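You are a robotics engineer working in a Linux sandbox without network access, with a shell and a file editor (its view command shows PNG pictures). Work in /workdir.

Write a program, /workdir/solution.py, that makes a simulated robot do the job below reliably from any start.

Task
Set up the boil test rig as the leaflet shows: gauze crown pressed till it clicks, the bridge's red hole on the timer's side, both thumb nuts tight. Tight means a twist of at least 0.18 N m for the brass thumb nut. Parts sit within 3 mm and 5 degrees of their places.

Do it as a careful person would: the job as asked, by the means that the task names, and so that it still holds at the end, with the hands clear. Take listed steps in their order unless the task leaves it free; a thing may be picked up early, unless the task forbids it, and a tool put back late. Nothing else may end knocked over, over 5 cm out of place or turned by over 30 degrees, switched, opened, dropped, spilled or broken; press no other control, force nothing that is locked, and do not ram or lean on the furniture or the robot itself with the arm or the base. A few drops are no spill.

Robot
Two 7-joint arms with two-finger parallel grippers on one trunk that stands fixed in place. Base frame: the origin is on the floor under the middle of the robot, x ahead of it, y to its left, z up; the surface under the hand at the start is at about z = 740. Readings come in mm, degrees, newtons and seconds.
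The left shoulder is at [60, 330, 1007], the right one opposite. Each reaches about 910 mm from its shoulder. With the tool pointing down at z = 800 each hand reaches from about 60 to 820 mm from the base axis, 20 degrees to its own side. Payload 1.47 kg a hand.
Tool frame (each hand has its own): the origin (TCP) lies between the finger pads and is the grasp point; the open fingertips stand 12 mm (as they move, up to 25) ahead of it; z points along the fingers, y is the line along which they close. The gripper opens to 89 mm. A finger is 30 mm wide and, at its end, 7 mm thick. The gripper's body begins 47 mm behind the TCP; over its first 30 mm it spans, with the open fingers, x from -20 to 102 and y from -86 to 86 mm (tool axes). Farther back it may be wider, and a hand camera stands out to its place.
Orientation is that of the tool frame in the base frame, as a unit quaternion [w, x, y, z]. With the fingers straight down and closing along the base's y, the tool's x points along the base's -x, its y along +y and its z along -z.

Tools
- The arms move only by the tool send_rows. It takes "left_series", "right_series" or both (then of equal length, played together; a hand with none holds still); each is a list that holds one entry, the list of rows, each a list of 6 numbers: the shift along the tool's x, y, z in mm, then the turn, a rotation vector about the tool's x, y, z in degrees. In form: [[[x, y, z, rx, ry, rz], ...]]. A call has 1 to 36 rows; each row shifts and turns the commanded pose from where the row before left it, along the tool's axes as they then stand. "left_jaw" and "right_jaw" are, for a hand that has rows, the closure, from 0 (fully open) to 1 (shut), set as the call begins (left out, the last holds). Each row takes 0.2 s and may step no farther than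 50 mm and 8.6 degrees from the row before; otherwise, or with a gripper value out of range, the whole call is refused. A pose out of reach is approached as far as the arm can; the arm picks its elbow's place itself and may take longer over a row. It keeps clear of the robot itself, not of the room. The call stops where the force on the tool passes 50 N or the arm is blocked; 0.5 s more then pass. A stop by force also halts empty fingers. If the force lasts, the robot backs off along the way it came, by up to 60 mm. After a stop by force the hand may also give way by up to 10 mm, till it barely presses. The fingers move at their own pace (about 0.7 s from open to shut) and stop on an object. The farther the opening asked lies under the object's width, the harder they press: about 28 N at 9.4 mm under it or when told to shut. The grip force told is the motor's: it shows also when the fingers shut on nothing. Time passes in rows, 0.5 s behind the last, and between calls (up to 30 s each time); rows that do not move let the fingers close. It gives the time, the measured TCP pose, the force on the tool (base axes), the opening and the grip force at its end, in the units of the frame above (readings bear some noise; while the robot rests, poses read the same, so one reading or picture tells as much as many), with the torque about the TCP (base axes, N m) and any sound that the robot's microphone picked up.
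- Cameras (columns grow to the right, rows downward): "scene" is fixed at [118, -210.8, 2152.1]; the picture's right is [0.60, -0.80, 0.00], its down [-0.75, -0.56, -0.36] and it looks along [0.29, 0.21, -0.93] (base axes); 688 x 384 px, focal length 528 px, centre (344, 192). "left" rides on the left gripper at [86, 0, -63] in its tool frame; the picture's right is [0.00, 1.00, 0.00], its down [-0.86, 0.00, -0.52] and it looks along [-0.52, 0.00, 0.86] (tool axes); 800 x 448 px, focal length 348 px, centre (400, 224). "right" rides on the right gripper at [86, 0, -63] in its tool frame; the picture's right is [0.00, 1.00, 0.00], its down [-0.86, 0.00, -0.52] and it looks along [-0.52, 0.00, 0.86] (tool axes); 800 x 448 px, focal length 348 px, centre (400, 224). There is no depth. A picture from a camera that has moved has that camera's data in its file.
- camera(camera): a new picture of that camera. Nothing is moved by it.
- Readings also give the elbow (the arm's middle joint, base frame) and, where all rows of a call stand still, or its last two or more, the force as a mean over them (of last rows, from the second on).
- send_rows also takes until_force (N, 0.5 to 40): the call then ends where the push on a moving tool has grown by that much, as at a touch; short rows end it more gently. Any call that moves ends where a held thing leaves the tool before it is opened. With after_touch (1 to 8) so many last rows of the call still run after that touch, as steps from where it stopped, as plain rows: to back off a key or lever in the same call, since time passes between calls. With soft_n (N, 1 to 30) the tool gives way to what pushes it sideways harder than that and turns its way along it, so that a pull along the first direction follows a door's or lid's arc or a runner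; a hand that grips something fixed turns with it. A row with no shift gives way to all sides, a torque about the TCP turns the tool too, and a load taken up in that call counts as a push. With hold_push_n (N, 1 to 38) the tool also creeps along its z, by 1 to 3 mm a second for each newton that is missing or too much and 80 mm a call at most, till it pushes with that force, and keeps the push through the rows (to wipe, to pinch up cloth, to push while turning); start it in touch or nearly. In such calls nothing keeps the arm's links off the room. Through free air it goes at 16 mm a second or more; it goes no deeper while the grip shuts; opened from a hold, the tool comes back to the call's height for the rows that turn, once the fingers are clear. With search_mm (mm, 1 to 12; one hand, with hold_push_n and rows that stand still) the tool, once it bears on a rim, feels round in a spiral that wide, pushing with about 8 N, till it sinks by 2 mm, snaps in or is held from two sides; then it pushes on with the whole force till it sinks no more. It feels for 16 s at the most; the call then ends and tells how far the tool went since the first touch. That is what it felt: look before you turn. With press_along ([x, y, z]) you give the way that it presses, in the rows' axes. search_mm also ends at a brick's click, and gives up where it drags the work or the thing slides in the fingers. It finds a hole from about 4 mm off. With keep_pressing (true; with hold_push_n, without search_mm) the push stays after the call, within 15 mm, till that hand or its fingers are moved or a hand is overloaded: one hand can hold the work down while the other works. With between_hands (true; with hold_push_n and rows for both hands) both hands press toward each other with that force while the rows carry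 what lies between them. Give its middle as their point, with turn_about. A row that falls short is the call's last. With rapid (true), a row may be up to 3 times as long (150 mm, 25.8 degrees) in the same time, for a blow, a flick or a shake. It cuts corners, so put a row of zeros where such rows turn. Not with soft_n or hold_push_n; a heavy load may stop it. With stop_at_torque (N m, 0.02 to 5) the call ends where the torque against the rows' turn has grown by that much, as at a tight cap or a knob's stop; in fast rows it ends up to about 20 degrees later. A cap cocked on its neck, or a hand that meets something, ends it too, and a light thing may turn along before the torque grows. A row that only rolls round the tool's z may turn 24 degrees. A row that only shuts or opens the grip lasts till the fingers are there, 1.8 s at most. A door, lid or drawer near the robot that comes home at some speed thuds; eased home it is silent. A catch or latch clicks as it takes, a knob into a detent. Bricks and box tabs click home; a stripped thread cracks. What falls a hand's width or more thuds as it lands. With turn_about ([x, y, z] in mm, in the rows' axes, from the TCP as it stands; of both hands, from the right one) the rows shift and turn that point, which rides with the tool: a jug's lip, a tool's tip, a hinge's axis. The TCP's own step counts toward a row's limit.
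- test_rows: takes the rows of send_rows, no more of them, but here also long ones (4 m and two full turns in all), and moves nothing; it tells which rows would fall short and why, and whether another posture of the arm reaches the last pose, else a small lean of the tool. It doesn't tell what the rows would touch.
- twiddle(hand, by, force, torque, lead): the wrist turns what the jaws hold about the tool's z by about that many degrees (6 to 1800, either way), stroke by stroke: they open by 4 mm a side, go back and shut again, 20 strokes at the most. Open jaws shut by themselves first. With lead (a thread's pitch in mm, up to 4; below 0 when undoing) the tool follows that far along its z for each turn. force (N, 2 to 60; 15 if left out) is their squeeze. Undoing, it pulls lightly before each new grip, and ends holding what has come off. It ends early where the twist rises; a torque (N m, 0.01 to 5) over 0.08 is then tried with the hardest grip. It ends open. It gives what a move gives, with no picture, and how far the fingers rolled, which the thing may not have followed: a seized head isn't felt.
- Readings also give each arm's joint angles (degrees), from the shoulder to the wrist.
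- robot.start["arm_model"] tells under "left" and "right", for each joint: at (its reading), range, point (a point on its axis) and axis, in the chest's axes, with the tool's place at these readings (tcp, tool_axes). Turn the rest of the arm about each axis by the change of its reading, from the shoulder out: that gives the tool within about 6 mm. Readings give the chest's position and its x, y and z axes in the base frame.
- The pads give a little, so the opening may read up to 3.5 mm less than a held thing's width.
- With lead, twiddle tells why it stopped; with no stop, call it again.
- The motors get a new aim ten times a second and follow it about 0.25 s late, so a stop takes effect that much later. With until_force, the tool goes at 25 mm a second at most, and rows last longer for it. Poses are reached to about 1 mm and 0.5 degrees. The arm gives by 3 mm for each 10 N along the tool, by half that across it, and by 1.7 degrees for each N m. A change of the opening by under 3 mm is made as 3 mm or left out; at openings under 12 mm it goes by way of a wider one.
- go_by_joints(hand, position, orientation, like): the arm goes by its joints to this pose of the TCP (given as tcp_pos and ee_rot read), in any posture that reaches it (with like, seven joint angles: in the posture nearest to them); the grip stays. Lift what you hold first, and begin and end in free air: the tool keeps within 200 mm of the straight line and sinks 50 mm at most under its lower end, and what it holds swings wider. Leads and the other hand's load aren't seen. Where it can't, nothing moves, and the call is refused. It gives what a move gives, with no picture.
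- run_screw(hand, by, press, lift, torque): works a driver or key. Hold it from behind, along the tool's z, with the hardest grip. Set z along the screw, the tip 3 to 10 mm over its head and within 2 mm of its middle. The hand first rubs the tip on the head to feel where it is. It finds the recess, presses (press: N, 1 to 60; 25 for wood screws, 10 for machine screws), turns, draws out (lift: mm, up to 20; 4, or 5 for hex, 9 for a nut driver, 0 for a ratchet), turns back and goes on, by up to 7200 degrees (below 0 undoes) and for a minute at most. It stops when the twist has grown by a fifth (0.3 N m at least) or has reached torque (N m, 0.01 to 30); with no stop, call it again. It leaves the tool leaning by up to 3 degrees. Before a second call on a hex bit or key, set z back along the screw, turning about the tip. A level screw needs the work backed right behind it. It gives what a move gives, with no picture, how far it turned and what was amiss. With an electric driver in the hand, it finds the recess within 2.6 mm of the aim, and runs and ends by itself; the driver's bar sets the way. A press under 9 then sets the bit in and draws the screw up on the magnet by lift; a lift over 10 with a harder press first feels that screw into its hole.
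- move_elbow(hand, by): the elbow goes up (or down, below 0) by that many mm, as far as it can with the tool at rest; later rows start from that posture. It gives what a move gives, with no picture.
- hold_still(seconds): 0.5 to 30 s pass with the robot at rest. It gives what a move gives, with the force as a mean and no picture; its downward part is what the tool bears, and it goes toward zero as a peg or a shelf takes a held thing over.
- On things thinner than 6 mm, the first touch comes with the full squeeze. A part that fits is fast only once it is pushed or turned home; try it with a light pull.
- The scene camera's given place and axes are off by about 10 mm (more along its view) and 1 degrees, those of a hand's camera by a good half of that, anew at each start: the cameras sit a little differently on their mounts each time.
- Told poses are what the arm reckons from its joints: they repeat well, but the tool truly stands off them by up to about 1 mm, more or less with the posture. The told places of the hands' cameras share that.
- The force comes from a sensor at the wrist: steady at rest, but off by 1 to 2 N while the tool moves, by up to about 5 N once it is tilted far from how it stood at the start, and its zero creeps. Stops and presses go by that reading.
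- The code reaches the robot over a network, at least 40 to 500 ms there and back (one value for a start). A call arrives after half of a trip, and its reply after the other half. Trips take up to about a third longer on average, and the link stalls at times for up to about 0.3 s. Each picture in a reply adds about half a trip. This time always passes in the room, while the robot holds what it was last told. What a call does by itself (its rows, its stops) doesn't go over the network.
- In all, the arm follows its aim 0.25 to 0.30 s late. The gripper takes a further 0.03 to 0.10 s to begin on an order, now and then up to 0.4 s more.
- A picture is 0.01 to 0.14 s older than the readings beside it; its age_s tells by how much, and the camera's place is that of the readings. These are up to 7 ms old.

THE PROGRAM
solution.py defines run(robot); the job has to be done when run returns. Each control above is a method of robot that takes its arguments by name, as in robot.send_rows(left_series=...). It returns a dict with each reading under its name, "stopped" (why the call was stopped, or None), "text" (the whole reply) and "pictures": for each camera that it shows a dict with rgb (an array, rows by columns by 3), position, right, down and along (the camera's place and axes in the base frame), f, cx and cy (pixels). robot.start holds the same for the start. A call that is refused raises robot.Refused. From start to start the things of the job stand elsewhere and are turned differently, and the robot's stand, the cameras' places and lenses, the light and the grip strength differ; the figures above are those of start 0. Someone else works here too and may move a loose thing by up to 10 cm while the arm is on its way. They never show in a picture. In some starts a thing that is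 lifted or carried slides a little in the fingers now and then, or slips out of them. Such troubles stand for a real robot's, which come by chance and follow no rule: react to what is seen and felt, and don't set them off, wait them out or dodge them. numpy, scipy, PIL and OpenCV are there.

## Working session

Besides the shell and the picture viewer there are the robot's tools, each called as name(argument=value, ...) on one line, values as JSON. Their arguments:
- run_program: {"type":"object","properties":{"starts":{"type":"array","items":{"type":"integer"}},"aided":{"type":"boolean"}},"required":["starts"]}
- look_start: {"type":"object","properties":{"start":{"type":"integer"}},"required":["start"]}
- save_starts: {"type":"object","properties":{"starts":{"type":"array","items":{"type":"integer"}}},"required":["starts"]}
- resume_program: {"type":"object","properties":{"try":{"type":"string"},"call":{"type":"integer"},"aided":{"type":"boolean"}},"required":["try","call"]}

Start 0 reads:
time: 0.0
left_tcp_pos: [370.4, 277.4, 1078.5]
left_ee_rot: [0.001, 0.0, 1.0, 0.0]
left_contact_force: [0.0, 0.0, 0.0]
left_ft_torque: [0.0, 0.0, 0.0]
left_grip_width: 88.8
left_grasp_force: 0.0
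left_joint angles: [79.9, -52.6, -42.3, 125.2, -32.7, 97.5, -133.8]
left_elbow: [58.0, 542.1, 1216.0]
right_tcp_pos: [385.7, -67.8, 1104.8]
right_ee_rot: [-0.001, 0.001, 1.0, 0.0]
right_contact_force: [0.0, 0.0, 0.0]
right_ft_torque: [0.0, 0.0, 0.0]
right_grip_width: 88.8
right_grasp_force: 0.0
right_joint angles: [37.2, -11.2, 1.4, 106.3, 0.3, 85.0, -141.4]
right_elbow: [54.9, -332.2, 1305.0]
chest position: [-0.0, -0.0, 1006.8]
chest axes: [[1.0, 0.0, 0.0], [0.0, 1.0, 0.0], [0.0, 0.0, 1.0]]
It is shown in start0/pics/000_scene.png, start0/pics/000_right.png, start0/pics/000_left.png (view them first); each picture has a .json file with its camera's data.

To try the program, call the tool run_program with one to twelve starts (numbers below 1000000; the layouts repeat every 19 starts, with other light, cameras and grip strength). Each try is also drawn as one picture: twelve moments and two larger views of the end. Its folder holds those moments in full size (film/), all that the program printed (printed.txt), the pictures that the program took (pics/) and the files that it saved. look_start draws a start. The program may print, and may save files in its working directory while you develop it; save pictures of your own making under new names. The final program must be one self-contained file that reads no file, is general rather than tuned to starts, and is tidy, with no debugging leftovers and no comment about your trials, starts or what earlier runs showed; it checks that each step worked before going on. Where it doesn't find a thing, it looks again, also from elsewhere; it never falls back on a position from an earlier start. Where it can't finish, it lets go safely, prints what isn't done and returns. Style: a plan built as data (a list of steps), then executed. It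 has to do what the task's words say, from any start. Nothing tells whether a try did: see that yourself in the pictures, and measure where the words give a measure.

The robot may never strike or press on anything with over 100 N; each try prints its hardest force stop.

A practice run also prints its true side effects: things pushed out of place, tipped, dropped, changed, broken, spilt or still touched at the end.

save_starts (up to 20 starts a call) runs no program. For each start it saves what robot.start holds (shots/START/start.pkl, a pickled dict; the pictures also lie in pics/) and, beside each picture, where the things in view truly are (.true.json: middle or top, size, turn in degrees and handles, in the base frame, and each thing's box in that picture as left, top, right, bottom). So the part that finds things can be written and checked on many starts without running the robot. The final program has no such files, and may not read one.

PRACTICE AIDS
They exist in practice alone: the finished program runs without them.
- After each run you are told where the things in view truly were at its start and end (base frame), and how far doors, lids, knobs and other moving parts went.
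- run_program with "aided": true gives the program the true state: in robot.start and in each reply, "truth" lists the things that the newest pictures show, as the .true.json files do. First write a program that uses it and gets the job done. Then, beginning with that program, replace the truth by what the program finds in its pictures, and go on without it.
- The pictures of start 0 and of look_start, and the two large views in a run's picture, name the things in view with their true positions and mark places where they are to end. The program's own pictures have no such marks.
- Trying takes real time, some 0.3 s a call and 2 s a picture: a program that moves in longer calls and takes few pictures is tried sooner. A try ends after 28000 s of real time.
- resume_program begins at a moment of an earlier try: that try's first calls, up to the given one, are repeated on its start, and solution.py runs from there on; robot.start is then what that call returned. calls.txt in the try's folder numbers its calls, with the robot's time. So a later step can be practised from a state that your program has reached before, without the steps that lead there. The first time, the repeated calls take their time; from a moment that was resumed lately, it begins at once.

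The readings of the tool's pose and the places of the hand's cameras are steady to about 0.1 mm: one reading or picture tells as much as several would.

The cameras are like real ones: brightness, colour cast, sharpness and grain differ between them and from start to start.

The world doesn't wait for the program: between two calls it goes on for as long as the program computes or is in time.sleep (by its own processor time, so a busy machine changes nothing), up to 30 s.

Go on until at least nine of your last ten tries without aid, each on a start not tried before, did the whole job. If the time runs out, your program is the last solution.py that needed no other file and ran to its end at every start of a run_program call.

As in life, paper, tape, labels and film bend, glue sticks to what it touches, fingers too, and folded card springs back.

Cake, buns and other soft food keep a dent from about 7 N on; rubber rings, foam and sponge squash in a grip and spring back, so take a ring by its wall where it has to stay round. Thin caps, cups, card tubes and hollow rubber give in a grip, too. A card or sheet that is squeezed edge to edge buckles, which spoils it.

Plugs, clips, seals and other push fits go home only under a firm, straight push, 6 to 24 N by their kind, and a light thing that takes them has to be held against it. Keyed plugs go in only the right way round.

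```bash
cd /workdir; ls -laR . | head -50; cat start0/pics/*.json
```

```text
.:
total 16
drwxr-xr-x  4 agent agent 4096 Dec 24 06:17 .
drwxr-xr-x 22 root  root  4096 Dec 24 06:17 ..
drwxr-xr-x  2 agent agent 4096 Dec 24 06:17 pics
drwxr-xr-x  3 agent agent 4096 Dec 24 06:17 start0

./pics:
total 8
drwxr-xr-x 2 agent agent 4096 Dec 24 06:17 .
drwxr-xr-x 4 agent agent 4096 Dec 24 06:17 ..

./start0:
total 12
drwxr-xr-x 3 agent agent 4096 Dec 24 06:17 .
drwxr-xr-x 4 agent agent 4096 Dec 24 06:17 ..
drwxr-xr-x 2 agent agent 4096 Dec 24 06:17 pics

./start0/pics:
total 1412
drwxr-xr-x 2 agent agent   4096 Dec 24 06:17 .
drwxr-xr-x 3 agent agent   4096 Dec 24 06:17 ..
-rw-r--r-- 1 agent agent    193 Jan  1  1970 000_left.json
-rw-r--r-- 1 agent agent 474309 Jan  1  1970 000_left.png
-rw-r--r-- 1 agent agent    195 Jan  1  1970 000_right.json
-rw-r--r-- 1 agent agent 564636 Jan  1  1970 000_right.png
-rw-r--r-- 1 agent agent    196 Jan  1  1970 000_scene.json
-rw-r--r-- 1 agent agent 384581 Jan  1  1970 000_scene.png
{"position": [284.5, 277.0, 1142.2], "right": [-0.0003, 1.0, 0.0003], "down": [0.8554, 0.0001, 0.5181], "along": [0.5181, 0.0004, -0.8554], "f": 348.1, "cx": 400.0, "cy": 224.0, "age_s": 0.038}{"position": [300.6, -69.0, 1168.3], "right": [0.0011, 1.0, -0.0004], "down": [0.8568, -0.0008, 0.5156], "along": [0.5156, -0.0008, -0.8568], "f": 348.1, "cx": 400.0, "cy": 224.0, "age_s": 0.032}{"position": [118.0, -210.8, 2152.1], "right": [0.5993, -0.8005, 0.0], "down": [-0.7473, -0.5595, -0.3585], "along": [0.287, 0.2149, -0.9335], "f": 527.5, "cx": 344.0, "cy": 192.0, "age_s": 0.029}
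```

View /workdir/start0/pics/000_scene.png

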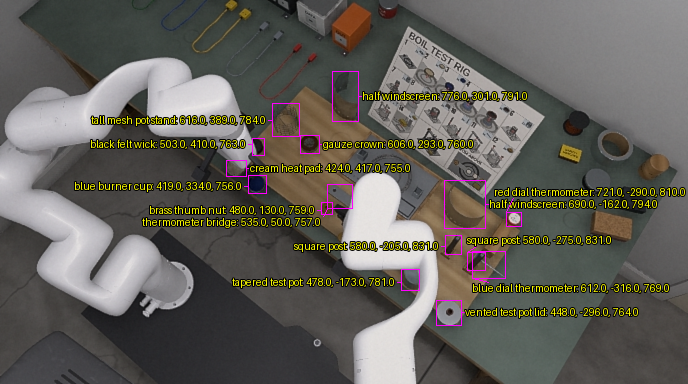

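View /workdir/start0/pics/000_right.png

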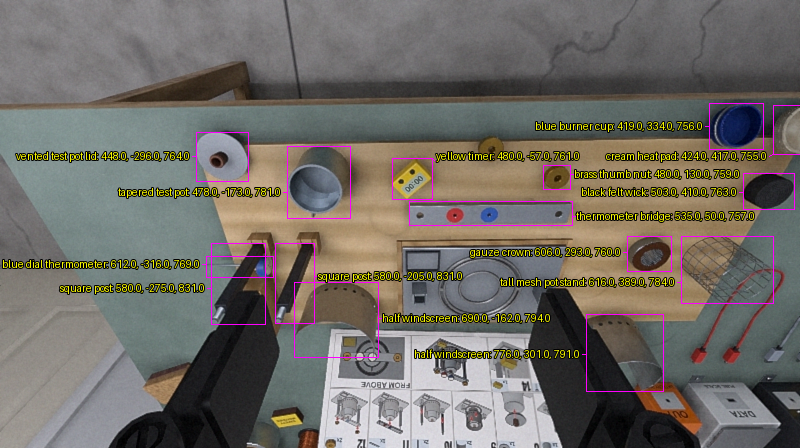

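View /workdir/start0/pics/000_left.png

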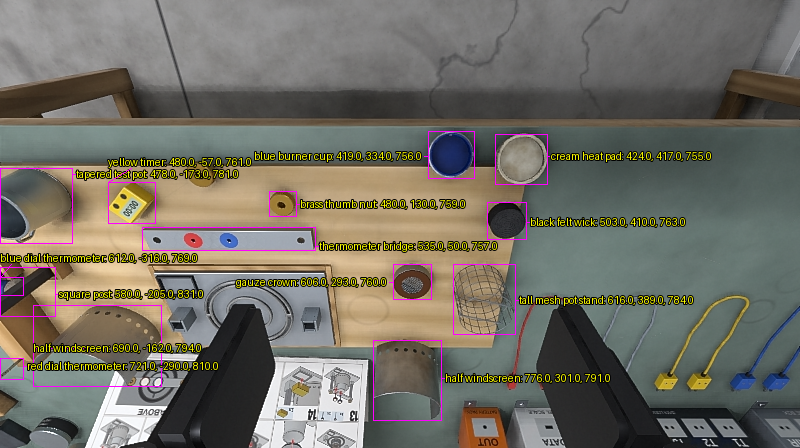

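save_starts(starts=[0,1,2,3,4,5,6,7,8,9,10,11,12,13,14,15,16,17,18])

```text
shots/0: start.pkl, pics/000_scene.true.json, pics/000_right.true.json, pics/000_left.true.json
shots/1: start.pkl, pics/000_scene.true.json, pics/000_right.true.json, pics/000_left.true.json
shots/2: start.pkl, pics/000_scene.true.json, pics/000_right.true.json, pics/000_left.true.json
shots/3: start.pkl, pics/000_scene.true.json, pics/000_right.true.json, pics/000_left.true.json
shots/4: start.pkl, pics/000_scene.true.json, pics/000_right.true.json, pics/000_left.true.json
shots/5: start.pkl, pics/000_scene.true.json, pics/000_right.true.json, pics/000_left.true.json
shots/6: start.pkl, pics/000_scene.true.json, pics/000_right.true.json, pics/000_left.true.json
shots/7: start.pkl, pics/000_scene.true.json, pics/000_right.true.json, pics/000_left.true.json
shots/8: start.pkl, pics/000_scene.true.json, pics/000_right.true.json, pics/000_left.true.json
shots/9: start.pkl, pics/000_scene.true.json, pics/000_right.true.json, pics/000_left.true.json
shots/10: start.pkl, pics/000_scene.true.json, pics/000_right.true.json, pics/000_left.true.json
shots/11: start.pkl, pics/000_scene.true.json, pics/000_right.true.json, pics/000_left.true.json
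shots/12: start.pkl, pics/000_scene.true.json, pics/000_right.true.json, pics/000_left.true.json
shots/13: start.pkl, pics/000_scene.true.json, pics/000_right.true.json, pics/000_left.true.json
shots/14: start.pkl, pics/000_scene.true.json, pics/000_right.true.json, pics/000_left.true.json
shots/15: start.pkl, pics/000_scene.true.json, pics/000_right.true.json, pics/000_left.true.json
shots/16: start.pkl, pics/000_scene.true.json, pics/000_right.true.json, pics/000_left.true.json
shots/17: start.pkl, pics/000_scene.true.json, pics/000_right.true.json, pics/000_left.true.json
shots/18: start.pkl, pics/000_scene.true.json, pics/000_right.true.json, pics/000_left.true.json
```

```bash
cd /workdir; nproc; free -g; python3 -c "import cv2,scipy,numpy,sys;print(cv2.__version__,scipy.__version__,numpy.__version__,sys.version)"; pip list 2>/dev/null
```

```text
2
               total        used        free      shared  buff/cache   available
Mem:               3           0           3           0           0           3
Swap:              0           0           0
4.12.0 1.16.1 2.3.5 3.13.15 (main, Aug  5 2026, 12:25:43) [GCC 15.3.0]
```

```bash
cd /workdir; ls shots/0/pics; cat shots/0/pics/000_scene.true.json; echo; python3 -c "
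import pickle
s=pickle.load(open('shots/0/start.pkl','rb'))
for k,v in s.items():
    if k=='pictures':
        for c,p in v.items(): print(c,{a:(b if a!='rgb' else b.shape) for a,b in p.items()})
    else: print(k,v)
"
```

```text
000_left.json
000_left.png
000_left.true.json
000_right.json
000_right.png
000_right.true.json
000_scene.json
000_scene.png
000_scene.true.json
{"time_s": 0.0, "things": [{"name": "cream heat pad", "centre": [424.0, 417.0, 755.0], "size": [58.0, 58.0, 12.0], "yaw": -118.0, "tilt": 19, "foot_top_z": [736.0, 774.0], "box": [226, 160, 246, 176]}, {"name": "blue burner cup", "centre": [419.0, 334.0, 756.0], "size": [53.0, 53.0, 17.0], "yaw": -12.0, "tilt": 19, "foot_top_z": [737.0, 774.0], "box": [248, 175, 266, 193]}, {"name": "black felt wick", "centre": [503.0, 410.0, 763.0], "size": [43.0, 43.0, 21.0], "yaw": -173.0, "tilt": 0, "foot_top_z": [752.0, 773.0], "box": [252, 138, 264, 155]}, {"name": "tall mesh pot stand", "centre": [616.0, 389.0, 784.0], "size": [73.0, 73.0, 63.0], "yaw": 75.0, "tilt": 0, "foot_top_z": [752.0, 815.0], "box": [272, 103, 299, 136]}, {"name": "tapered test pot", "centre": [478.0, -173.0, 781.0], "size": [67.0, 83.0, 58.0], "yaw": -105.0, "tilt": 0, "foot_top_z": [752.0, 810.0], "box": [401, 269, 419, 290]}, {"name": "vented test pot lid", "centre": [448.0, -296.0, 764.0], "size": [64.0, 64.0, 24.0], "yaw": 43.0, "tilt": 0, "foot_top_z": [752.0, 776.0], "box": [436, 300, 461, 325]}, {"name": "half windscreen", "centre": [776.0, 301.0, 791.0], "size": [121.0, 56.0, 84.0], "yaw": 49.0, "tilt": 9, "foot_top_z": [740.0, 842.0], "box": [332, 71, 358, 121]}, {"name": "half windscreen", "centre": [690.0, -162.0, 794.0], "size": [121.0, 56.0, 84.0], "yaw": 70.0, "tilt": 0, "foot_top_z": [752.0, 836.0], "box": [444, 180, 485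, 228]}, {"name": "square post", "centre": [580.0, -205.0, 831.0], "size": [14.0, 14.0, 158.0], "yaw": -90.0, "tilt": 0, "foot_top_z": [752.0, 910.0], "box": [445, 235, 461, 254]}, {"name": "square post", "centre": [580.0, -275.0, 831.0], "size": [14.0, 14.0, 158.0], "yaw": -90.0, "tilt": 0, "foot_top_z": [752.0, 910.0], "box": [467, 252, 485, 270]}, {"name": "thermometer bridge", "centre": [535.0, 50.0, 757.0], "size": [220.0, 30.0, 10.0], "yaw": -90.0, "tilt": 0, "foot_top_z": [752.0, 762.0], "box": [327, 184, 352, 208]}, {"name": "blue dial thermometer", "centre": [612.0, -316.0, 769.0], "size": [34.0, 34.0, 94.0], "yaw": 179.0, "tilt": 90, "foot_top_z": [752.0, 786.0], "box": [472, 251, 505, 278]}, {"name": "red dial thermometer", "centre": [721.0, -290.0, 810.0], "size": [34.0, 34.0, 116.0], "yaw": -90.0, "tilt": 1, "foot_top_z": [752.0, 868.0], "box": [506, 212, 521, 226]}, {"name": "yellow timer", "centre": [480.0, -57.0, 761.0], "size": [44.0, 30.0, 18.0], "yaw": -47.0, "tilt": 0, "foot_top_z": [752.0, 770.0]}, {"name": "gauze crown", "centre": [606.0, 293.0, 760.0], "size": [53.0, 53.0, 16.0], "yaw": -123.0, "tilt": 0, "foot_top_z": [752.0, 768.0], "box": [300, 135, 319, 153]}, {"name": "brass thumb nut", "centre": [480.0, 130.0, 759.0], "size": [30.0, 30.0, 15.0], "yaw": 135.0, "tilt": 0, "foot_top_z": [752.0, 767.0], "box": [321, 202, 332, 214]}]}
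stopped None
text time: 0.0
left_tcp_pos: [370.4, 277.4, 1078.5]
left_ee_rot: [0.001, 0.0, 1.0, 0.0]
left_contact_force: [0.0, 0.0, 0.0]
left_ft_torque: [0.0, 0.0, 0.0]
left_grip_width: 88.8
left_grasp_force: 0.0
left_joint angles: [79.9, -52.6, -42.3, 125.2, -32.7, 97.5, -133.8]
left_elbow: [58.0, 542.1, 1216.0]
right_tcp_pos: [385.7, -67.8, 1104.8]
right_ee_rot: [-0.001, 0.001, 1.0, 0.0]
right_contact_force: [0.0, 0.0, 0.0]
right_ft_torque: [0.0, 0.0, 0.0]
right_grip_width: 88.8
right_grasp_force: 0.0
right_joint angles: [37.2, -11.2, 1.4, 106.3, 0.3, 85.0, -141.4]
right_elbow: [54.9, -332.2, 1305.0]
chest position: [-0.0, -0.0, 1006.8]
chest axes: [[1.0, 0.0, 0.0], [0.0, 1.0, 0.0], [0.0, 0.0, 1.0]]
time 0.0
left_tcp_pos [370.4, 277.4, 1078.5]
left_ee_rot [0.001, 0.0, 1.0, 0.0]
left_contact_force [0.0, 0.0, 0.0]
left_ft_torque [0.0, 0.0, 0.0]
left_grip_width 88.8
left_grasp_force 0.0
left_joint angles [79.9, -52.6, -42.3, 125.2, -32.7, 97.5, -133.8]
left_elbow [58.0, 542.1, 1216.0]
right_tcp_pos [385.7, -67.8, 1104.8]
right_ee_rot [-0.001, 0.001, 1.0, 0.0]
right_contact_force [0.0, 0.0, 0.0]
right_ft_torque [0.0, 0.0, 0.0]
right_grip_width 88.8
right_grasp_force 0.0
right_joint angles [37.2, -11.2, 1.4, 106.3, 0.3, 85.0, -141.4]
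right_elbow [54.9, -332.2, 1305.0]
chest position [-0.0, -0.0, 1006.8]
chest axes [[1.0, 0.0, 0.0], [0.0, 1.0, 0.0], [0.0, 0.0, 1.0]]
scene {'position': array([ 118. , -210.8, 2152.1]), 'right': array([ 0.5993, -0.8005,  0.    ]), 'down': array([-0.7473, -0.5595, -0.3585]), 'along': array([ 0.287 ,  0.2149, -0.9335]), 'f': 527.5, 'cx': 344.0, 'cy': 192.0, 'age_s': 0.029, 'rgb': (384, 688, 3)}
right {'position': array([ 300.6,  -69. , 1168.3]), 'right': array([ 1.1e-03,  1.0e+00, -4.0e-04]), 'down': array([ 8.568e-01, -8.000e-04,  5.156e-01]), 'along': array([ 5.156e-01, -8.000e-04, -8.568e-01]), 'f': 348.1, 'cx': 400.0, 'cy': 224.0, 'age_s': 0.032, 'rgb': (448, 800, 3)}
left {'position': array([ 284.5,  277. , 1142.2]), 'right': array([-3.e-04,  1.e+00,  3.e-04]), 'down': array([8.554e-01, 1.000e-04, 5.181e-01]), 'along': array([ 5.181e-01,  4.000e-04, -8.554e-01]), 'f': 348.1, 'cx': 400.0, 'cy': 224.0, 'age_s': 0.038, 'rgb': (448, 800, 3)}
arm_model {'left': {'at': [79.9, -52.58, -42.32, 125.16, -32.7, 97.46, -133.84], 'range': [[-175.0, 175.0], [-116.0, 118.0], [-175.0, 175.0], [-3.0, 181.0], [-175.0, 175.0], [-95.0, 178.0], [-175.0, 175.0]], 'point': [[60.0, 330.0, 0.0], [60.0, 330.0, 0.0], [19.2, 559.1, 178.0], [58.1, 542.1, 208.9], [317.5, 332.1, 318.2], [317.5, 332.1, 318.2], [370.3, 277.4, 221.2]], 'axis': [[0.0, 0.0, -1.0], [0.9845, 0.1753, 0.0], [0.1393, -0.7819, -0.6076], [0.6562, 0.5324, -0.5347], [-0.6865, 0.7154, -0.1302], [0.7214, 0.6925, 0.001], [-0.001, -0.0004, 1.0]], 'slides': [False, False, False, False, False, False, False], 'tcp': [370.4, 277.4, 71.4], 'tool_axes': [[-1.0, 0.0002, -0.001], [0.0002, 1.0, 0.0004], [0.001, 0.0004, -1.0]]}, 'right': {'at': [37.19, -11.23, 1.41, 106.27, 0.33, 85.03, -141.37], 'range': [[-175.0, 175.0], [-116.0, 118.0], [-175.0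, 175.0], [-3.0, 181.0], [-175.0, 175.0], [-95.0, 178.0], [-175.0, 175.0]], 'point': [[60.0, -330.0, 0.0], [60.0, -330.0, 0.0], [14.5, -364.5, 287.4], [54.8, -332.3, 297.6], [326.7, -115.2, 344.7], [326.7, -115.2, 344.7], [386.0, -67.8, 247.6]], 'axis': [[0.0, 0.0, 1.0], [-0.6045, 0.7966, 0.0], [-0.1551, -0.1177, 0.9809], [-0.6235, 0.7818, -0.0048], [0.779, 0.6208, -0.0879], [-0.6231, 0.7821, 0.0009], [-0.0015, -0.0001, -1.0]], 'slides': [False, False, False, False, False, False, False], 'tcp': [385.7, -67.8, 97.8], 'tool_axes': [[-1.0, 0.0014, 0.0015], [0.0014, 1.0, -0.0001], [-0.0015, -0.0001, -1.0]]}}
```

```bash
cd /workdir; cat > summ.py <<'E'
import json,pickle,sys
for s in map(int,sys.argv[1:]):
    seen=[]
    st=pickle.load(open(f'shots/{s}/start.pkl','rb'))
    print('==',s,st['left_tcp_pos'],st['right_tcp_pos'],st['chest position'],st['pictures']['scene']['position'], st['pictures']['left']['f'],st['pictures']['right']['f'])
    for c in ['scene','left','right']:
        for t in json.load(open(f'shots/{s}/pics/000_{c}.true.json'))['things']:
            k=(t['name'],tuple(t['centre']))
            if k in [x[0] for x in seen]: continue
            seen.append((k,t))
    for k,t in sorted(seen,key=lambda x:x[0]):
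        print('  ',t['name'].ljust(24),t['centre'],t['size'],t['yaw'],t['tilt'],t['foot_top_z'],{a:b for a,b in t.items() if a not in('name','centre','size','yaw','tilt','foot_top_z','box')} or '')
E
python3 summ.py 0 1 2 3 4 5
```

```text
== 0 [370.4, 277.4, 1078.5] [385.7, -67.8, 1104.8] [-0.0, -0.0, 1006.8] [ 118.  -210.8 2152.1] 348.1 348.1
   black felt wick          [503.0, 410.0, 763.0] [43.0, 43.0, 21.0] -173.0 0 [752.0, 773.0] 
   blue burner cup          [419.0, 334.0, 756.0] [53.0, 53.0, 17.0] -12.0 19 [737.0, 774.0] 
   blue dial thermometer    [612.0, -316.0, 769.0] [34.0, 34.0, 94.0] 179.0 90 [752.0, 786.0] 
   brass thumb nut          [480.0, 130.0, 759.0] [30.0, 30.0, 15.0] 135.0 0 [752.0, 767.0] 
   cream heat pad           [424.0, 417.0, 755.0] [58.0, 58.0, 12.0] -118.0 19 [736.0, 774.0] 
   gauze crown              [606.0, 293.0, 760.0] [53.0, 53.0, 16.0] -123.0 0 [752.0, 768.0] 
   half windscreen          [690.0, -162.0, 794.0] [121.0, 56.0, 84.0] 70.0 0 [752.0, 836.0] 
   half windscreen          [776.0, 301.0, 791.0] [121.0, 56.0, 84.0] 49.0 9 [740.0, 842.0] 
   red dial thermometer     [721.0, -290.0, 810.0] [34.0, 34.0, 116.0] -90.0 1 [752.0, 868.0] 
   square post              [580.0, -275.0, 831.0] [14.0, 14.0, 158.0] -90.0 0 [752.0, 910.0] 
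   square post              [580.0, -205.0, 831.0] [14.0, 14.0, 158.0] -90.0 0 [752.0, 910.0] 
   tall mesh pot stand      [616.0, 389.0, 784.0] [73.0, 73.0, 63.0] 75.0 0 [752.0, 815.0] 
   tapered test pot         [478.0, -173.0, 781.0] [67.0, 83.0, 58.0] -105.0 0 [752.0, 810.0] 
   thermometer bridge       [535.0, 50.0, 757.0] [220.0, 30.0, 10.0] -90.0 0 [752.0, 762.0] 
   vented test pot lid      [448.0, -296.0, 764.0] [64.0, 64.0, 24.0] 43.0 0 [752.0, 776.0] 
   yellow timer             [480.0, -57.0, 761.0] [44.0, 30.0, 18.0] -47.0 0 [752.0, 770.0] 
== 1 [375.9, 270.1, 1064.9] [455.6, -83.9, 990.2] [0.0, -0.0, 1006.9] [ 242.6 -347.2 2092.6] 348.1 348.1
   black felt wick          [498.0, 487.0, 760.0] [43.0, 43.0, 21.0] 149.0 34 [734.0, 786.0] 
   blue burner cup          [412.0, 487.0, 758.0] [53.0, 53.0, 17.0] 38.0 26 [734.0, 782.0] 
   blue dial thermometer    [571.0, -191.0, 769.0] [34.0, 34.0, 94.0] 104.0 90 [749.0, 789.0] 
   brass thumb nut          [438.0, 364.0, 759.0] [30.0, 30.0, 15.0] -150.0 0 [752.0, 767.0] 
   cream heat pad           [378.0, 224.0, 756.0] [58.0, 58.0, 12.0] 140.0 21 [735.0, 777.0] 
   gauze crown              [483.0, 286.0, 760.0] [53.0, 53.0, 16.0] 121.0 0 [752.0, 768.0] 
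   half windscreen          [690.0, 368.0, 791.0] [121.0, 56.0, 84.0] -18.0 9 [740.0, 842.0] 
   half windscreen          [758.0, -133.0, 768.0] [121.0, 56.0, 84.0] -106.0 90 [732.0, 803.0] 
   red dial thermometer     [579.0, -245.0, 755.0] [34.0, 34.0, 116.0] -15.0 88 [734.0, 777.0] 
   square post              [530.0, -225.0, 831.0] [14.0, 14.0, 158.0] -90.0 0 [752.0, 910.0] 
   square post              [530.0, -155.0, 831.0] [14.0, 14.0, 158.0] -90.0 0 [752.0, 910.0] 
   tall mesh pot stand      [530.0, 400.0, 784.0] [73.0, 73.0, 63.0] -90.0 0 [752.0, 815.0] 
   tapered test pot         [364.0, -84.0, 776.0] [67.0, 83.0, 58.0] 163.0 16 [736.0, 816.0] 
   thermometer bridge       [485.0, 100.0, 757.0] [220.0, 30.0, 10.0] -90.0 0 [752.0, 762.0] 
   vented test pot lid      [433.0, -200.0, 764.0] [64.0, 64.0, 24.0] -90.0 0 [752.0, 776.0] 
   yellow timer             [412.0, -271.0, 761.0] [44.0, 30.0, 18.0] -108.0 0 [752.0, 770.0] 
== 2 [401.3, 229.9, 1088.8] [456.3, -660.6, 1066.8] [-0.0, 0.1, 1006.8] [ 341.2 -205.5 1934.8] 348.1 348.1
   black felt wick          [447.0, 392.0, 758.0] [43.0, 43.0, 21.0] 130.0 25 [736.0, 781.0] 
   blue burner cup          [483.0, 273.0, 760.0] [53.0, 53.0, 17.0] -90.0 0 [752.0, 769.0] 
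   blue dial thermometer    [669.0, -301.0, 769.0] [34.0, 34.0, 94.0] -86.0 90 [752.0, 786.0] 
   brass thumb nut          [424.0, 72.0, 750.0] [30.0, 30.0, 15.0] 51.0 25 [734.0, 766.0] 
   cream heat pad           [483.0, 185.0, 758.0] [58.0, 58.0, 12.0] -90.0 0 [752.0, 764.0] 
   gauze crown              [599.0, 169.0, 760.0] [53.0, 53.0, 16.0] 1.0 0 [752.0, 768.0] 
   half windscreen          [708.0, -210.0, 794.0] [121.0, 56.0, 84.0] 17.0 0 [752.0, 836.0] 
   half windscreen          [793.0, 304.0, 789.0] [121.0, 56.0, 84.0] 48.0 7 [740.0, 839.0] 
   red dial thermometer     [721.0, -340.0, 810.0] [34.0, 34.0, 116.0] -90.0 1 [752.0, 868.0] 
   square post              [580.0, -325.0, 831.0] [14.0, 14.0, 158.0] -90.0 0 [752.0, 910.0] 
   square post              [580.0, -255.0, 831.0] [14.0, 14.0, 158.0] -90.0 0 [752.0, 910.0] 
   tall mesh pot stand      [598.0, 328.0, 784.0] [73.0, 73.0, 63.0] -77.0 0 [752.0, 815.0] 
   tapered test pot         [471.0, -191.0, 781.0] [67.0, 83.0, 58.0] -76.0 0 [752.0, 810.0] 
   thermometer bridge       [535.0, 0.0, 757.0] [220.0, 30.0, 10.0] -90.0 0 [752.0, 762.0] 
   vented test pot lid      [471.0, -334.0, 764.0] [64.0, 64.0, 24.0] -112.0 0 [752.0, 776.0] 
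   yellow timer             [632.0, -374.0, 761.0] [44.0, 30.0, 18.0] 2.0 0 [752.0, 770.0] 
== 3 [377.5, 103.2, 1110.4] [322.0, -632.9, 1038.0] [0.1, 0.1, 1006.9] [ 309.4 -276.1 1890.2] 348.1 348.1
   black felt wick          [655.0, 317.0, 763.0] [43.0, 43.0, 21.0] -8.0 0 [752.0, 773.0] 
   blue burner cup          [573.0, 329.0, 760.0] [53.0, 53.0, 17.0] -83.0 0 [752.0, 769.0] 
   blue dial thermometer    [671.0, -420.0, 769.0] [34.0, 34.0, 94.0] 78.0 90 [752.0, 786.0] 
   brass thumb nut          [448.0, 16.0, 759.0] [30.0, 30.0, 15.0] 6.0 0 [752.0, 767.0] 
   cream heat pad           [447.0, 84.0, 758.0] [58.0, 58.0, 12.0] -25.0 0 [752.0, 764.0] 
   gauze crown              [483.0, 186.0, 760.0] [53.0, 53.0, 16.0] -19.0 0 [752.0, 768.0] 
   half windscreen          [730.0, -305.0, 791.0] [121.0, 56.0, 84.0] -25.0 10 [740.0, 843.0] 
   half windscreen          [746.0, 129.0, 791.0] [121.0, 56.0, 84.0] 173.0 10 [740.0, 843.0] 
   red dial thermometer     [722.0, -390.0, 810.0] [34.0, 34.0, 116.0] -90.0 1 [752.0, 868.0] 
   square post              [580.0, -375.0, 831.0] [14.0, 14.0, 158.0] -90.0 0 [752.0, 910.0] 
   square post              [580.0, -305.0, 831.0] [14.0, 14.0, 158.0] -90.0 0 [752.0, 910.0] 
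   tall mesh pot stand      [584.0, 148.0, 784.0] [73.0, 73.0, 63.0] 146.0 0 [752.0, 815.0] 
   tapered test pot         [515.0, -243.0, 781.0] [67.0, 83.0, 58.0] -176.0 0 [752.0, 810.0] 
   thermometer bridge       [535.0, -50.0, 757.0] [220.0, 30.0, 10.0] -90.0 0 [752.0, 762.0] 
   vented test pot lid      [440.0, -380.0, 764.0] [64.0, 64.0, 24.0] -64.0 0 [752.0, 776.0] 
   yellow timer             [470.0, -98.0, 761.0] [44.0, 30.0, 18.0] 141.0 0 [752.0, 770.0] 
== 4 [382.5, 81.5, 1084.7] [317.6, -636.9, 1080.7] [-0.1, -0.1, 1007.1] [ 191.8 -170.7 1880.4] 348.1 348.1
   black felt wick          [480.0, 301.0, 756.0] [43.0, 43.0, 21.0] -167.0 18 [738.0, 775.0] 
   blue burner cup          [419.0, 184.0, 756.0] [53.0, 53.0, 17.0] 164.0 19 [737.0, 774.0] 
   blue dial thermometer    [656.0, -440.0, 799.0] [34.0, 34.0, 94.0] -90.0 1 [752.0, 846.0] 
   brass thumb nut          [470.0, -55.0, 759.0] [30.0, 30.0, 15.0] -90.0 0 [752.0, 767.0] 
   cream heat pad           [465.0, 63.0, 758.0] [58.0, 58.0, 12.0] 150.0 0 [752.0, 764.0] 
   gauze crown              [583.0, 155.0, 760.0] [53.0, 53.0, 16.0] 67.0 0 [752.0, 768.0] 
   half windscreen          [679.0, -336.0, 794.0] [121.0, 56.0, 84.0] 65.0 0 [752.0, 836.0] 
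   half windscreen          [709.0, 143.0, 794.0] [121.0, 56.0, 84.0] 154.0 0 [752.0, 836.0] 
   red dial thermometer     [722.0, -440.0, 810.0] [34.0, 34.0, 116.0] -90.0 1 [752.0, 868.0] 
   square post              [580.0, -425.0, 831.0] [14.0, 14.0, 158.0] -90.0 0 [752.0, 910.0] 
   square post              [580.0, -355.0, 831.0] [14.0, 14.0, 158.0] -90.0 0 [752.0, 910.0] 
   tall mesh pot stand      [639.0, 302.0, 779.0] [73.0, 73.0, 63.0] -38.0 14 [736.0, 822.0] 
   tapered test pot         [449.0, -276.0, 781.0] [67.0, 83.0, 58.0] -155.0 0 [752.0, 810.0] 
   thermometer bridge       [535.0, -100.0, 757.0] [220.0, 30.0, 10.0] -90.0 0 [752.0, 762.0] 
   vented test pot lid      [450.0, -422.0, 764.0] [64.0, 64.0, 24.0] -67.0 0 [752.0, 776.0] 
   yellow timer             [550.0, -490.0, 756.0] [44.0, 30.0, 18.0] -180.0 34 [740.0, 772.0] 
== 5 [436.1, 154.9, 1050.8] [466.9, -327.3, 1029.4] [-0.0, 0.1, 1006.9] [ 135.5 -165.9 1821.3] 348.1 348.1
   black felt wick          [528.0, 121.0, 763.0] [43.0, 43.0, 21.0] -112.0 0 [752.0, 773.0] 
   blue burner cup          [376.0, 207.0, 760.0] [53.0, 53.0, 17.0] -113.0 0 [752.0, 769.0] 
   blue dial thermometer    [508.0, -499.0, 757.0] [34.0, 34.0, 94.0] -135.0 90 [735.0, 779.0] 
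   brass thumb nut          [404.0, 128.0, 759.0] [30.0, 30.0, 15.0] -61.0 0 [752.0, 767.0] 
   cream heat pad           [329.0, 39.0, 756.0] [58.0, 58.0, 12.0] 84.0 22 [738.0, 774.0] 
   gauze crown              [508.0, 298.0, 755.0] [53.0, 53.0, 16.0] 90.0 17 [740.0, 770.0] 
   half windscreen          [645.0, 137.0, 790.0] [121.0, 56.0, 84.0] -126.0 7 [740.0, 840.0] 
   half windscreen          [646.0, -330.0, 794.0] [121.0, 56.0, 84.0] 119.0 0 [752.0, 836.0] 
   red dial thermometer     [622.0, -440.0, 810.0] [34.0, 34.0, 116.0] -90.0 1 [752.0, 868.0] 
   square post              [480.0, -425.0, 831.0] [14.0, 14.0, 158.0] -90.0 0 [752.0, 910.0] 
   square post              [480.0, -355.0, 831.0] [14.0, 14.0, 158.0] -90.0 0 [752.0, 910.0] 
   tall mesh pot stand      [513.0, 202.0, 784.0] [73.0, 73.0, 63.0] -7.0 0 [752.0, 815.0] 
   tapered test pot         [358.0, -279.0, 781.0] [67.0, 83.0, 58.0] 102.0 0 [752.0, 810.0] 
   thermometer bridge       [435.0, -100.0, 757.0] [220.0, 30.0, 10.0] -90.0 0 [752.0, 762.0] 
   vented test pot lid      [360.0, -381.0, 764.0] [64.0, 64.0, 24.0] -72.0 0 [752.0, 776.0] 
   yellow timer             [473.0, -492.0, 757.0] [44.0, 30.0, 18.0] -52.0 19 [740.0, 774.0] 
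```

```bash
cd /workdir; python3 -c "
import cv2,numpy as np
for a,rng in enumerate([range(0,6),range(6,12),range(12,19)]):
    ims=[cv2.imread(f'shots/{s}/pics/000_scene.png') for s in rng]
    if len(ims)%2: ims.append(ims[0]*0)
    cv2.imwrite(f'/tmp/sc{a}.png',np.vstack([np.hstack(ims[i:i+2]) for i in range(0,len(ims),2)]))
"
```

```text
(no output)
```

View /tmp/sc0.png

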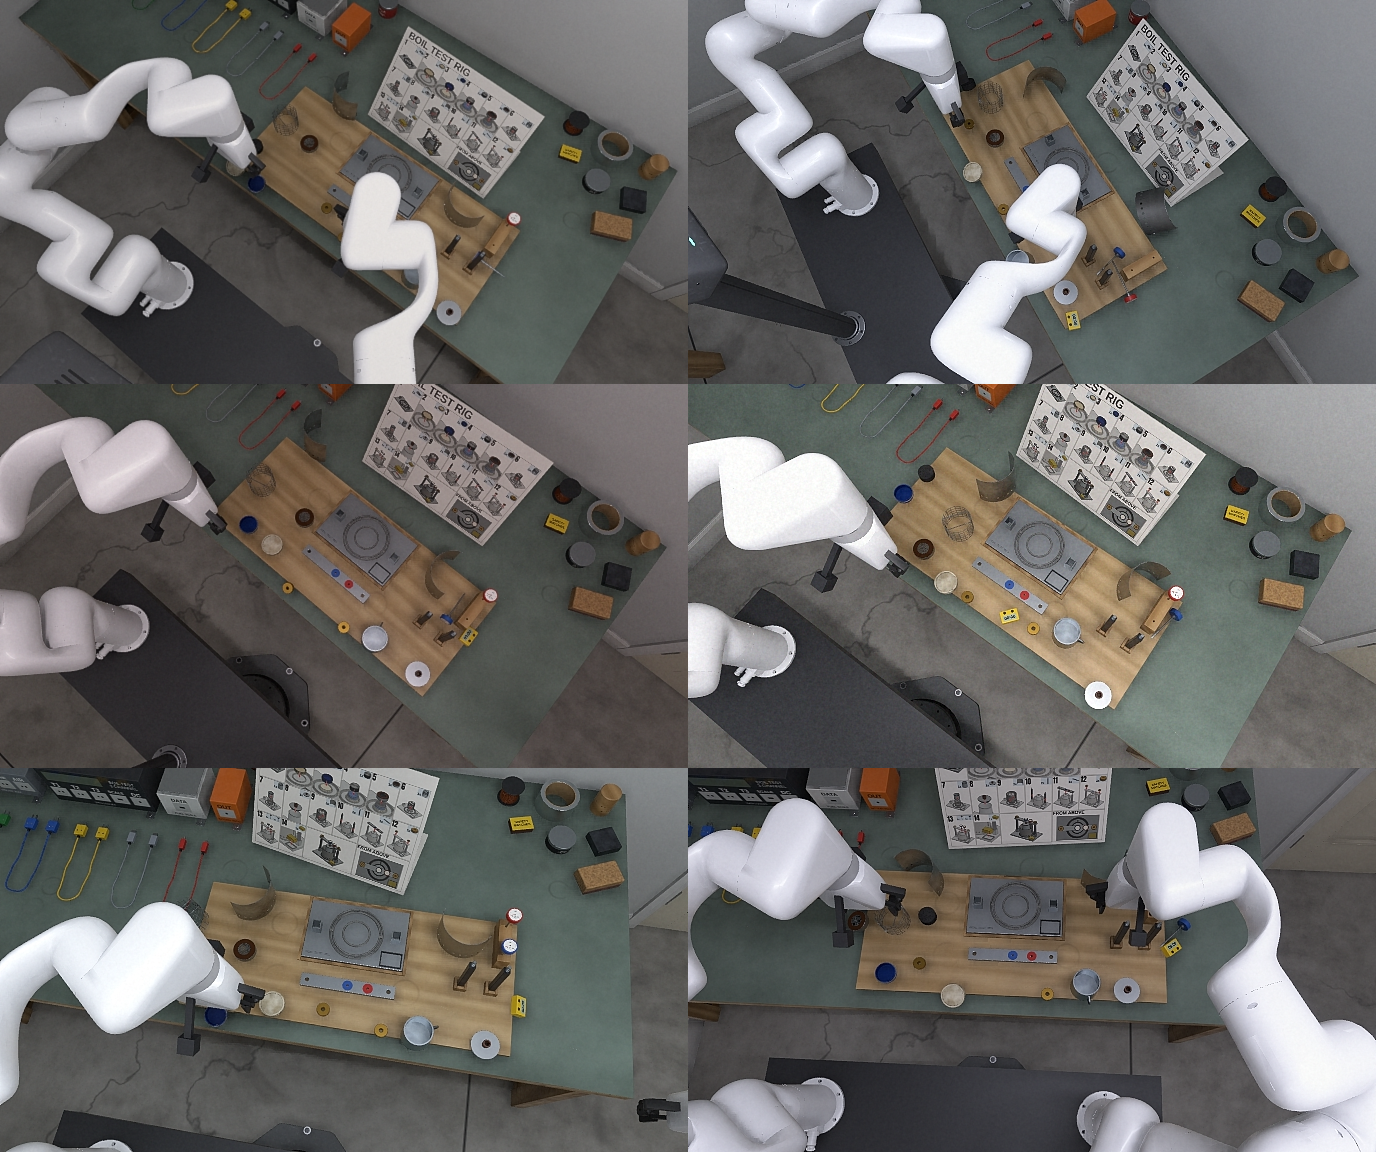

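```bash
cd /workdir; python3 summ.py 6 7 8 9 10 11 12 13 14 15 16 17 18 | sed 's/\.0//g; s/  */ /g' | awk '{ if ($1=="==") print; else print }' | sed -E 's/\] \[[0-9]+, [0-9]+, [0-9]+\] /] /'
```

```text
== 6 [325.7, 217.9, 1127.2] [382.1, -86.6, 1085.3] [0, -0, 1006.8] [ 181.3 1073.9 1602.1] 348.1 348.1
 black felt wick [371, 416, 758] -172 22 [738, 777] 
 blue burner cup [495, 450, 755] -22 17 [737, 773] 
 blue dial thermometer [572, -297, 761] -5 95 [740, 782] 
 brass thumb nut [367, 212, 747] 5 0 [740, 755] 
 cream heat pad [437, 218, 758] 11 0 [752, 764] 
 gauze crown [557, 211, 760] 89 0 [752, 768] 
 half windscreen [666, 333, 794] 17 0 [752, 836] 
 half windscreen [741, -27, 782] -91 0 [740, 824] 
 red dial thermometer [671, -290, 810] -90 1 [752, 868] 
 square post [530, -275, 831] -90 0 [752, 910] 
 square post [530, -205, 831] -90 0 [752, 910] 
 tall mesh pot stand [524, 337, 784] 26 0 [752, 815] 
 tapered test pot [464, -133, 781] -5 0 [752, 810] 
 thermometer bridge [485, 50, 757] -90 0 [752, 762] 
 vented test pot lid [410, -272, 764] 167 0 [752, 776] 
 yellow timer [496, -321, 761] 12 0 [752, 770] 
== 7 [575.2, 250.7, 996.6] [433.9, -161.9, 1046.2] [-0.1, -0.1, 1007.2] [ 358.9 -821.1 1503.2] 348.1 348.1
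 black felt wick [491, 322, 763] 176 0 [752, 773] 
 blue burner cup [614, 308, 760] -115 0 [752, 769] 
 blue dial thermometer [606, -390, 799] -90 1 [752, 846] 
 brass thumb nut [447, 146, 759] -108 0 [752, 767] 
 cream heat pad [447, 237, 758] -103 0 [752, 764] 
 gauze crown [558, 128, 760] -177 0 [752, 768] 
 half windscreen [640, -278, 794] -56 0 [752, 836] 
 half windscreen [674, 174, 794] -76 0 [752, 836] 
 red dial thermometer [700, -433, 754] -68 87 [731, 777] 
 square post [530, -375, 831] -90 0 [752, 910] 
 square post [530, -305, 831] -90 0 [752, 910] 
 tall mesh pot stand [530, 250, 784] -90 0 [752, 815] 
 tapered test pot [417, -229, 781] -81 0 [752, 810] 
 thermometer bridge [485, -50, 757] -90 0 [752, 762] 
 vented test pot lid [433, -411, 764] -74 0 [752, 776] 
 yellow timer [516, -265, 761] -163 0 [752, 770] 
== 8 [435.7, 284.3, 1047.5] [424.7, -184.4, 1003.2] [-0.2, 0.1, 1007] [ 144. 6.3 1765.9] 348.1 348.1
 black felt wick [326, 374, 759] 12 30 [737, 781] 
 blue burner cup [383, 273, 760] -90 0 [752, 769] 
 blue dial thermometer [556, -340, 799] -90 1 [752, 846] 
 brass thumb nut [538, 175, 759] 123 0 [752, 767] 
 cream heat pad [362, 142, 758] 99 0 [752, 764] 
 gauze crown [361, 61, 760] -120 0 [752, 768] 
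 half windscreen [583, 303, 794] -71 0 [752, 836] 
 half windscreen [587, -171, 794] -173 0 [752, 836] 
 red dial thermometer [415, -282, 762] 83 82 [736, 787] 
 square post [480, -325, 831] -90 0 [752, 910] 
 square post [480, -255, 831] -90 0 [752, 910] 
 tall mesh pot stand [480, 300, 784] -90 0 [752, 815] 
 tapered test pot [330, -137, 782] -120 22 [735, 829] 
 thermometer bridge [435, 0, 757] -90 0 [752, 762] 
 vented test pot lid [403, -357, 764] -162 0 [752, 776] 
 yellow timer [450, -146, 761] 83 0 [752, 770] 
== 9 [383.6, 79, 1123.8] [383.8, -258.1, 1116.2] [-0, 0, 1007.1] [ 341.5 792.3 1093.1] 348.1 348.1
 black felt wick [358, 300, 757] -72 18 [738, 775] 
 blue burner cup [383, 173, 760] -90 0 [752, 769] 
 blue dial thermometer [553, -415, 769] -92 90 [749, 789] 
 brass thumb nut [369, -3, 759] -15 0 [752, 767] 
 cream heat pad [363, 89, 758] -137 0 [752, 764] 
 gauze crown [474, 104, 760] 134 0 [752, 768] 
 half windscreen [605, -320, 794] -90 0 [752, 836] 
 half windscreen [605, 150, 794] -90 0 [752, 836] 
 red dial thermometer [622, -440, 810] -90 1 [752, 868] 
 square post [480, -425, 831] -90 0 [752, 910] 
 square post [480, -355, 831] -90 0 [752, 910] 
 tall mesh pot stand [500, 219, 784] -40 0 [752, 815] 
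 tapered test pot [370, -501, 776] -97 15 [738, 815] 
 thermometer bridge [435, -100, 757] -90 0 [752, 762] 
 vented test pot lid [399, -395, 764] -94 0 [752, 776] 
 yellow timer [477, -296, 761] 49 0 [752, 770] 
== 10 [371.3, 123.4, 1110.4] [414.5, -206.3, 1085.7] [0.2, 0, 1006.9] [ 406.9 -22.5 1802.1] 348.1 348.1
 black felt wick [472, 297, 758] -123 24 [736, 780] 
 blue burner cup [533, 223, 760] -90 0 [752, 769] 
 blue dial thermometer [686, -331, 769] -149 90 [752, 786] 
 brass thumb nut [509, 53, 759] -4 0 [752, 767] 
 cream heat pad [525, 150, 758] 92 0 [752, 764] 
 gauze crown [635, 197, 760] -73 0 [752, 768] 
 half windscreen [752, 206, 794] 50 0 [752, 836] 
 half windscreen [823, -207, 790] 177 8 [740, 840] 
 red dial thermometer [772, -390, 810] -90 1 [752, 868] 
 square post [630, -375, 831] -90 0 [752, 910] 
 square post [630, -305, 831] -90 0 [752, 910] 
 tall mesh pot stand [629, 321, 784] -8 0 [752, 815] 
 tapered test pot [498, -193, 781] 150 0 [752, 810] 
 thermometer bridge [585, -50, 757] -90 0 [752, 762] 
 vented test pot lid [543, -403, 764] -78 0 [752, 776] 
 yellow timer [662, -245, 761] 141 0 [752, 770] 
== 11 [386.7, 253.7, 1111.2] [385.5, -71, 1059.1] [-0.2, 0.1, 1007] [ 398.4 82.4 1835.4] 348.1 348.1
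 black felt wick [422, 352, 758] 20 24 [737, 779] 
 blue burner cup [556, 449, 755] -125 18 [736, 774] 
 blue dial thermometer [696, -176, 799] -38 180 [752, 846] 
 brass thumb nut [490, 271, 759] 90 0 [752, 767] 
 cream heat pad [424, 225, 755] 11 19 [738, 772] 
 gauze crown [457, 83, 760] 151 0 [752, 768] 
 half windscreen [707, -171, 794] -86 0 [752, 836] 
 half windscreen [728, 249, 794] -91 0 [752, 836] 
 red dial thermometer [721, -290, 810] -90 1 [752, 868] 
 square post [580, -275, 831] -90 0 [752, 910] 
 square post [580, -205, 831] -90 0 [752, 910] 
 tall mesh pot stand [636, 346, 784] -149 0 [752, 815] 
 tapered test pot [451, -93, 781] 90 0 [752, 810] 
 thermometer bridge [548, 78, 757] 93 0 [752, 762] 
 vented test pot lid [448, -245, 764] -62 0 [752, 776] 
 yellow timer [624, -123, 761] -58 0 [752, 770] 
== 12 [434.4, 158.8, 1040.9] [314.7, -639.3, 1124.6] [-0.1, -0, 1006.9] [ 152.9 -280.3 1843.2] 348.1 348.1
 black felt wick [541, 274, 763] 98 0 [752, 773] 
 blue burner cup [459, 222, 760] 120 0 [752, 769] 
 blue dial thermometer [598, -468, 769] 156 90 [749, 789] 
 brass thumb nut [448, -23, 759] -143 0 [752, 767] 
 cream heat pad [443, 52, 758] -114 0 [752, 764] 
 gauze crown [633, 77, 760] 2 0 [752, 768] 
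 half windscreen [696, -295, 794] 176 0 [752, 836] 
 half windscreen [779, 163, 790] 10 8 [740, 840] 
 red dial thermometer [721, -440, 810] -90 1 [752, 868] 
 square post [580, -425, 831] -90 0 [752, 910] 
 square post [580, -355, 831] -90 0 [752, 910] 
 tall mesh pot stand [580, 200, 784] -90 0 [752, 815] 
 tapered test pot [477, -279, 781] 127 0 [752, 810] 
 thermometer bridge [539, -77, 757] 77 0 [752, 762] 
 vented test pot lid [495, -442, 764] -104 0 [752, 776] 
 yellow timer [590, -285, 761] -90 0 [752, 770] 
== 13 [445.4, 257.2, 1005.3] [378.4, -99.6, 1079.9] [-0, -0.1, 1007] [ 349.3 -148.6 1778.9] 348.1 348.1
 black felt wick [376, 400, 759] 108 29 [736, 782] 
 blue burner cup [394, 314, 760] 20 0 [752, 769] 
 blue dial thermometer [606, -290, 799] -90 1 [752, 846] 
 brass thumb nut [436, 163, 759] -41 0 [752, 767] 
 cream heat pad [433, 235, 758] -90 0 [752, 764] 
 gauze crown [564, 436, 758] -103 25 [738, 779] 
 half windscreen [687, 255, 794] -98 0 [752, 836] 
 half windscreen [712, -139, 791] 148 10 [740, 843] 
 red dial thermometer [582, -207, 762] 12 82 [736, 787] 
 square post [530, -275, 831] -90 0 [752, 910] 
 square post [530, -205, 831] -90 0 [752, 910] 
 tall mesh pot stand [574, 272, 784] -133 0 [752, 815] 
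 tapered test pot [389, -89, 781] 134 0 [752, 811] 
 thermometer bridge [485, 50, 757] -90 0 [752, 762] 
 vented test pot lid [462, -259, 764] 86 0 [752, 776] 
 yellow timer [481, -336, 759] -143 25 [740, 778] 
== 14 [429.6, 171.1, 1039.3] [406.1, -222.6, 1055.9] [0, -0.2, 1007] [ 142.6 -28.3 1773.2] 348.1 348.1
 black felt wick [555, 315, 763] -94 0 [752, 773] 
 blue burner cup [342, 231, 760] 180 0 [752, 769] 
 blue dial thermometer [567, -364, 769] -96 90 [752, 786] 
 brass thumb nut [317, 141, 747] -125 0 [740, 755] 
 cream heat pad [383, 135, 758] -90 0 [752, 764] 
 gauze crown [387, 336, 758] 4 25 [739, 777] 
 half windscreen [633, 192, 794] 138 0 [752, 836] 
 half windscreen [664, -235, 790] -3 8 [740, 841] 
 red dial thermometer [622, -390, 810] -90 1 [752, 868] 
 square post [480, -375, 831] -90 0 [752, 910] 
 square post [480, -305, 831] -90 0 [752, 910] 
 tall mesh pot stand [477, 190, 784] 174 0 [752, 815] 
 tapered test pot [391, -240, 781] -90 0 [752, 810] 
 thermometer bridge [435, -50, 757] -90 0 [752, 762] 
 vented test pot lid [362, -372, 764] -135 0 [752, 776] 
 yellow timer [473, -246, 761] 158 0 [752, 770] 
== 15 [433.8, 160.2, 1044.2] [417.9, -198.8, 1037.7] [-0.1, -0, 1006.9] [ 16.3 913.7 1516. ] 348.1 348.1
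 black felt wick [328, 195, 760] -171 34 [738, 783] 
 blue burner cup [341, -39, 760] 152 0 [752, 769] 
 blue dial thermometer [556, -440, 799] -90 1 [752, 846] 
 brass thumb nut [547, 163, 759] 177 0 [752, 767] 
 cream heat pad [325, 41, 755] -90 19 [740, 771] 
 gauze crown [391, 123, 760] 1 0 [752, 768] 
 half windscreen [615, -281, 794] -164 0 [752, 836] 
 half windscreen [650, 179, 790] -133 7 [740, 840] 
 red dial thermometer [526, -360, 762] 52 82 [736, 787] 
 square post [480, -425, 831] -90 0 [752, 910] 
 square post [480, -355, 831] -90 0 [752, 910] 
 tall mesh pot stand [469, 278, 784] -133 0 [752, 815] 
 tapered test pot [412, -275, 781] -96 0 [752, 810] 
 thermometer bridge [442, -94, 757] -81 0 [752, 762] 
 vented test pot lid [360, -436, 764] -104 0 [752, 776] 
 yellow timer [501, -275, 761] -52 0 [752, 770] 
== 16 [423.6, 187.1, 1032.3] [441, -215.8, 1077.2] [0.2, -0, 1006.8] [ 52.9 -4.7 1731.1] 348.1 348.1
 black felt wick [379, 344, 758] 64 23 [737, 779] 
 blue burner cup [359, 233, 760] -16 0 [752, 769] 
 blue dial thermometer [535, -365, 769] -26 90 [752, 786] 
 brass thumb nut [317, 84, 747] 22 0 [740, 755] 
 cream heat pad [405, 137, 758] -3 0 [752, 764] 
 gauze crown [477, 140, 760] -90 0 [752, 768] 
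 half windscreen [624, 201, 794] 101 0 [752, 836] 
 half windscreen [673, -257, 790] 1 8 [740, 840] 
 red dial thermometer [355, -329, 756] -129 88 [737, 774] 
 square post [480, -375, 831] -90 0 [752, 910] 
 square post [480, -305, 831] -90 0 [752, 910] 
 tall mesh pot stand [508, 234, 784] 28 0 [752, 815] 
 tapered test pot [391, -240, 781] -90 0 [752, 810] 
 thermometer bridge [435, -50, 757] -90 0 [752, 762] 
 vented test pot lid [358, -417, 764] 0 0 [752, 776] 
 yellow timer [364, -171, 761] -25 0 [752, 770] 
== 17 [352.5, 171.3, 1124.4] [436.1, -155.8, 1065.2] [0.2, 0.1, 1006.9] [ 163.7 -290.7 2123.5] 348.1 348.1
 black felt wick [420, 113, 763] 139 0 [752, 773] 
 blue burner cup [435, 292, 760] -11 0 [752, 769] 
 blue dial thermometer [591, -309, 762] -37 79 [734, 790] 
 brass thumb nut [420, 45, 759] -90 0 [752, 767] 
 cream heat pad [433, 185, 758] -90 0 [752, 764] 
 gauze crown [569, 187, 760] 8 0 [752, 768] 
 half windscreen [690, -226, 794] -88 0 [752, 836] 
 half windscreen [766, 306, 768] -89 90 [732, 803] 
 red dial thermometer [673, -340, 810] -90 1 [752, 868] 
 square post [530, -325, 831] -90 0 [752, 910] 
 square post [530, -255, 831] -90 0 [752, 910] 
 tall mesh pot stand [557, 316, 784] -36 0 [752, 815] 
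 tapered test pot [399, -185, 781] 114 0 [752, 810] 
 thermometer bridge [485, 0, 757] -90 0 [752, 762] 
 vented test pot lid [433, -300, 764] -90 0 [752, 776] 
 yellow timer [441, -372, 761] -70 0 [752, 770] 
== 18 [396.9, 237.9, 1069.3] [383.7, -77.9, 1092.6] [-0.1, 0.1, 1006.9] [ 324.6 41.4 1853.1] 348.1 348.1
 black felt wick [420, 210, 763] -105 0 [752, 773] 
 blue burner cup [542, 446, 756] -121 19 [736, 775] 
 blue dial thermometer [573, -369, 787] 8 180 [740, 834] 
 brass thumb nut [394, 133, 759] 38 0 [752, 767] 
 cream heat pad [614, 258, 758] 80 0 [752, 764] 
 gauze crown [369, 303, 755] 22 17 [738, 773] 
 half windscreen [669, -178, 794] -174 0 [752, 836] 
 half windscreen [754, 289, 789] -165 47 [734, 843] 
 red dial thermometer [672, -290, 810] -90 1 [752, 868] 
 square post [530, -275, 831] -90 0 [752, 910] 
 square post [530, -205, 831] -90 0 [752, 910] 
 tall mesh pot stand [384, 411, 779] 151 14 [740, 819] 
 tapered test pot [495, -123, 781] 86 0 [752, 810] 
 thermometer bridge [485, 50, 757] -90 0 [752, 762] 
 vented test pot lid [449, -311, 764] 11 0 [752, 776] 
 yellow timer [369, -55, 756] 161 18 [740, 773] 
```

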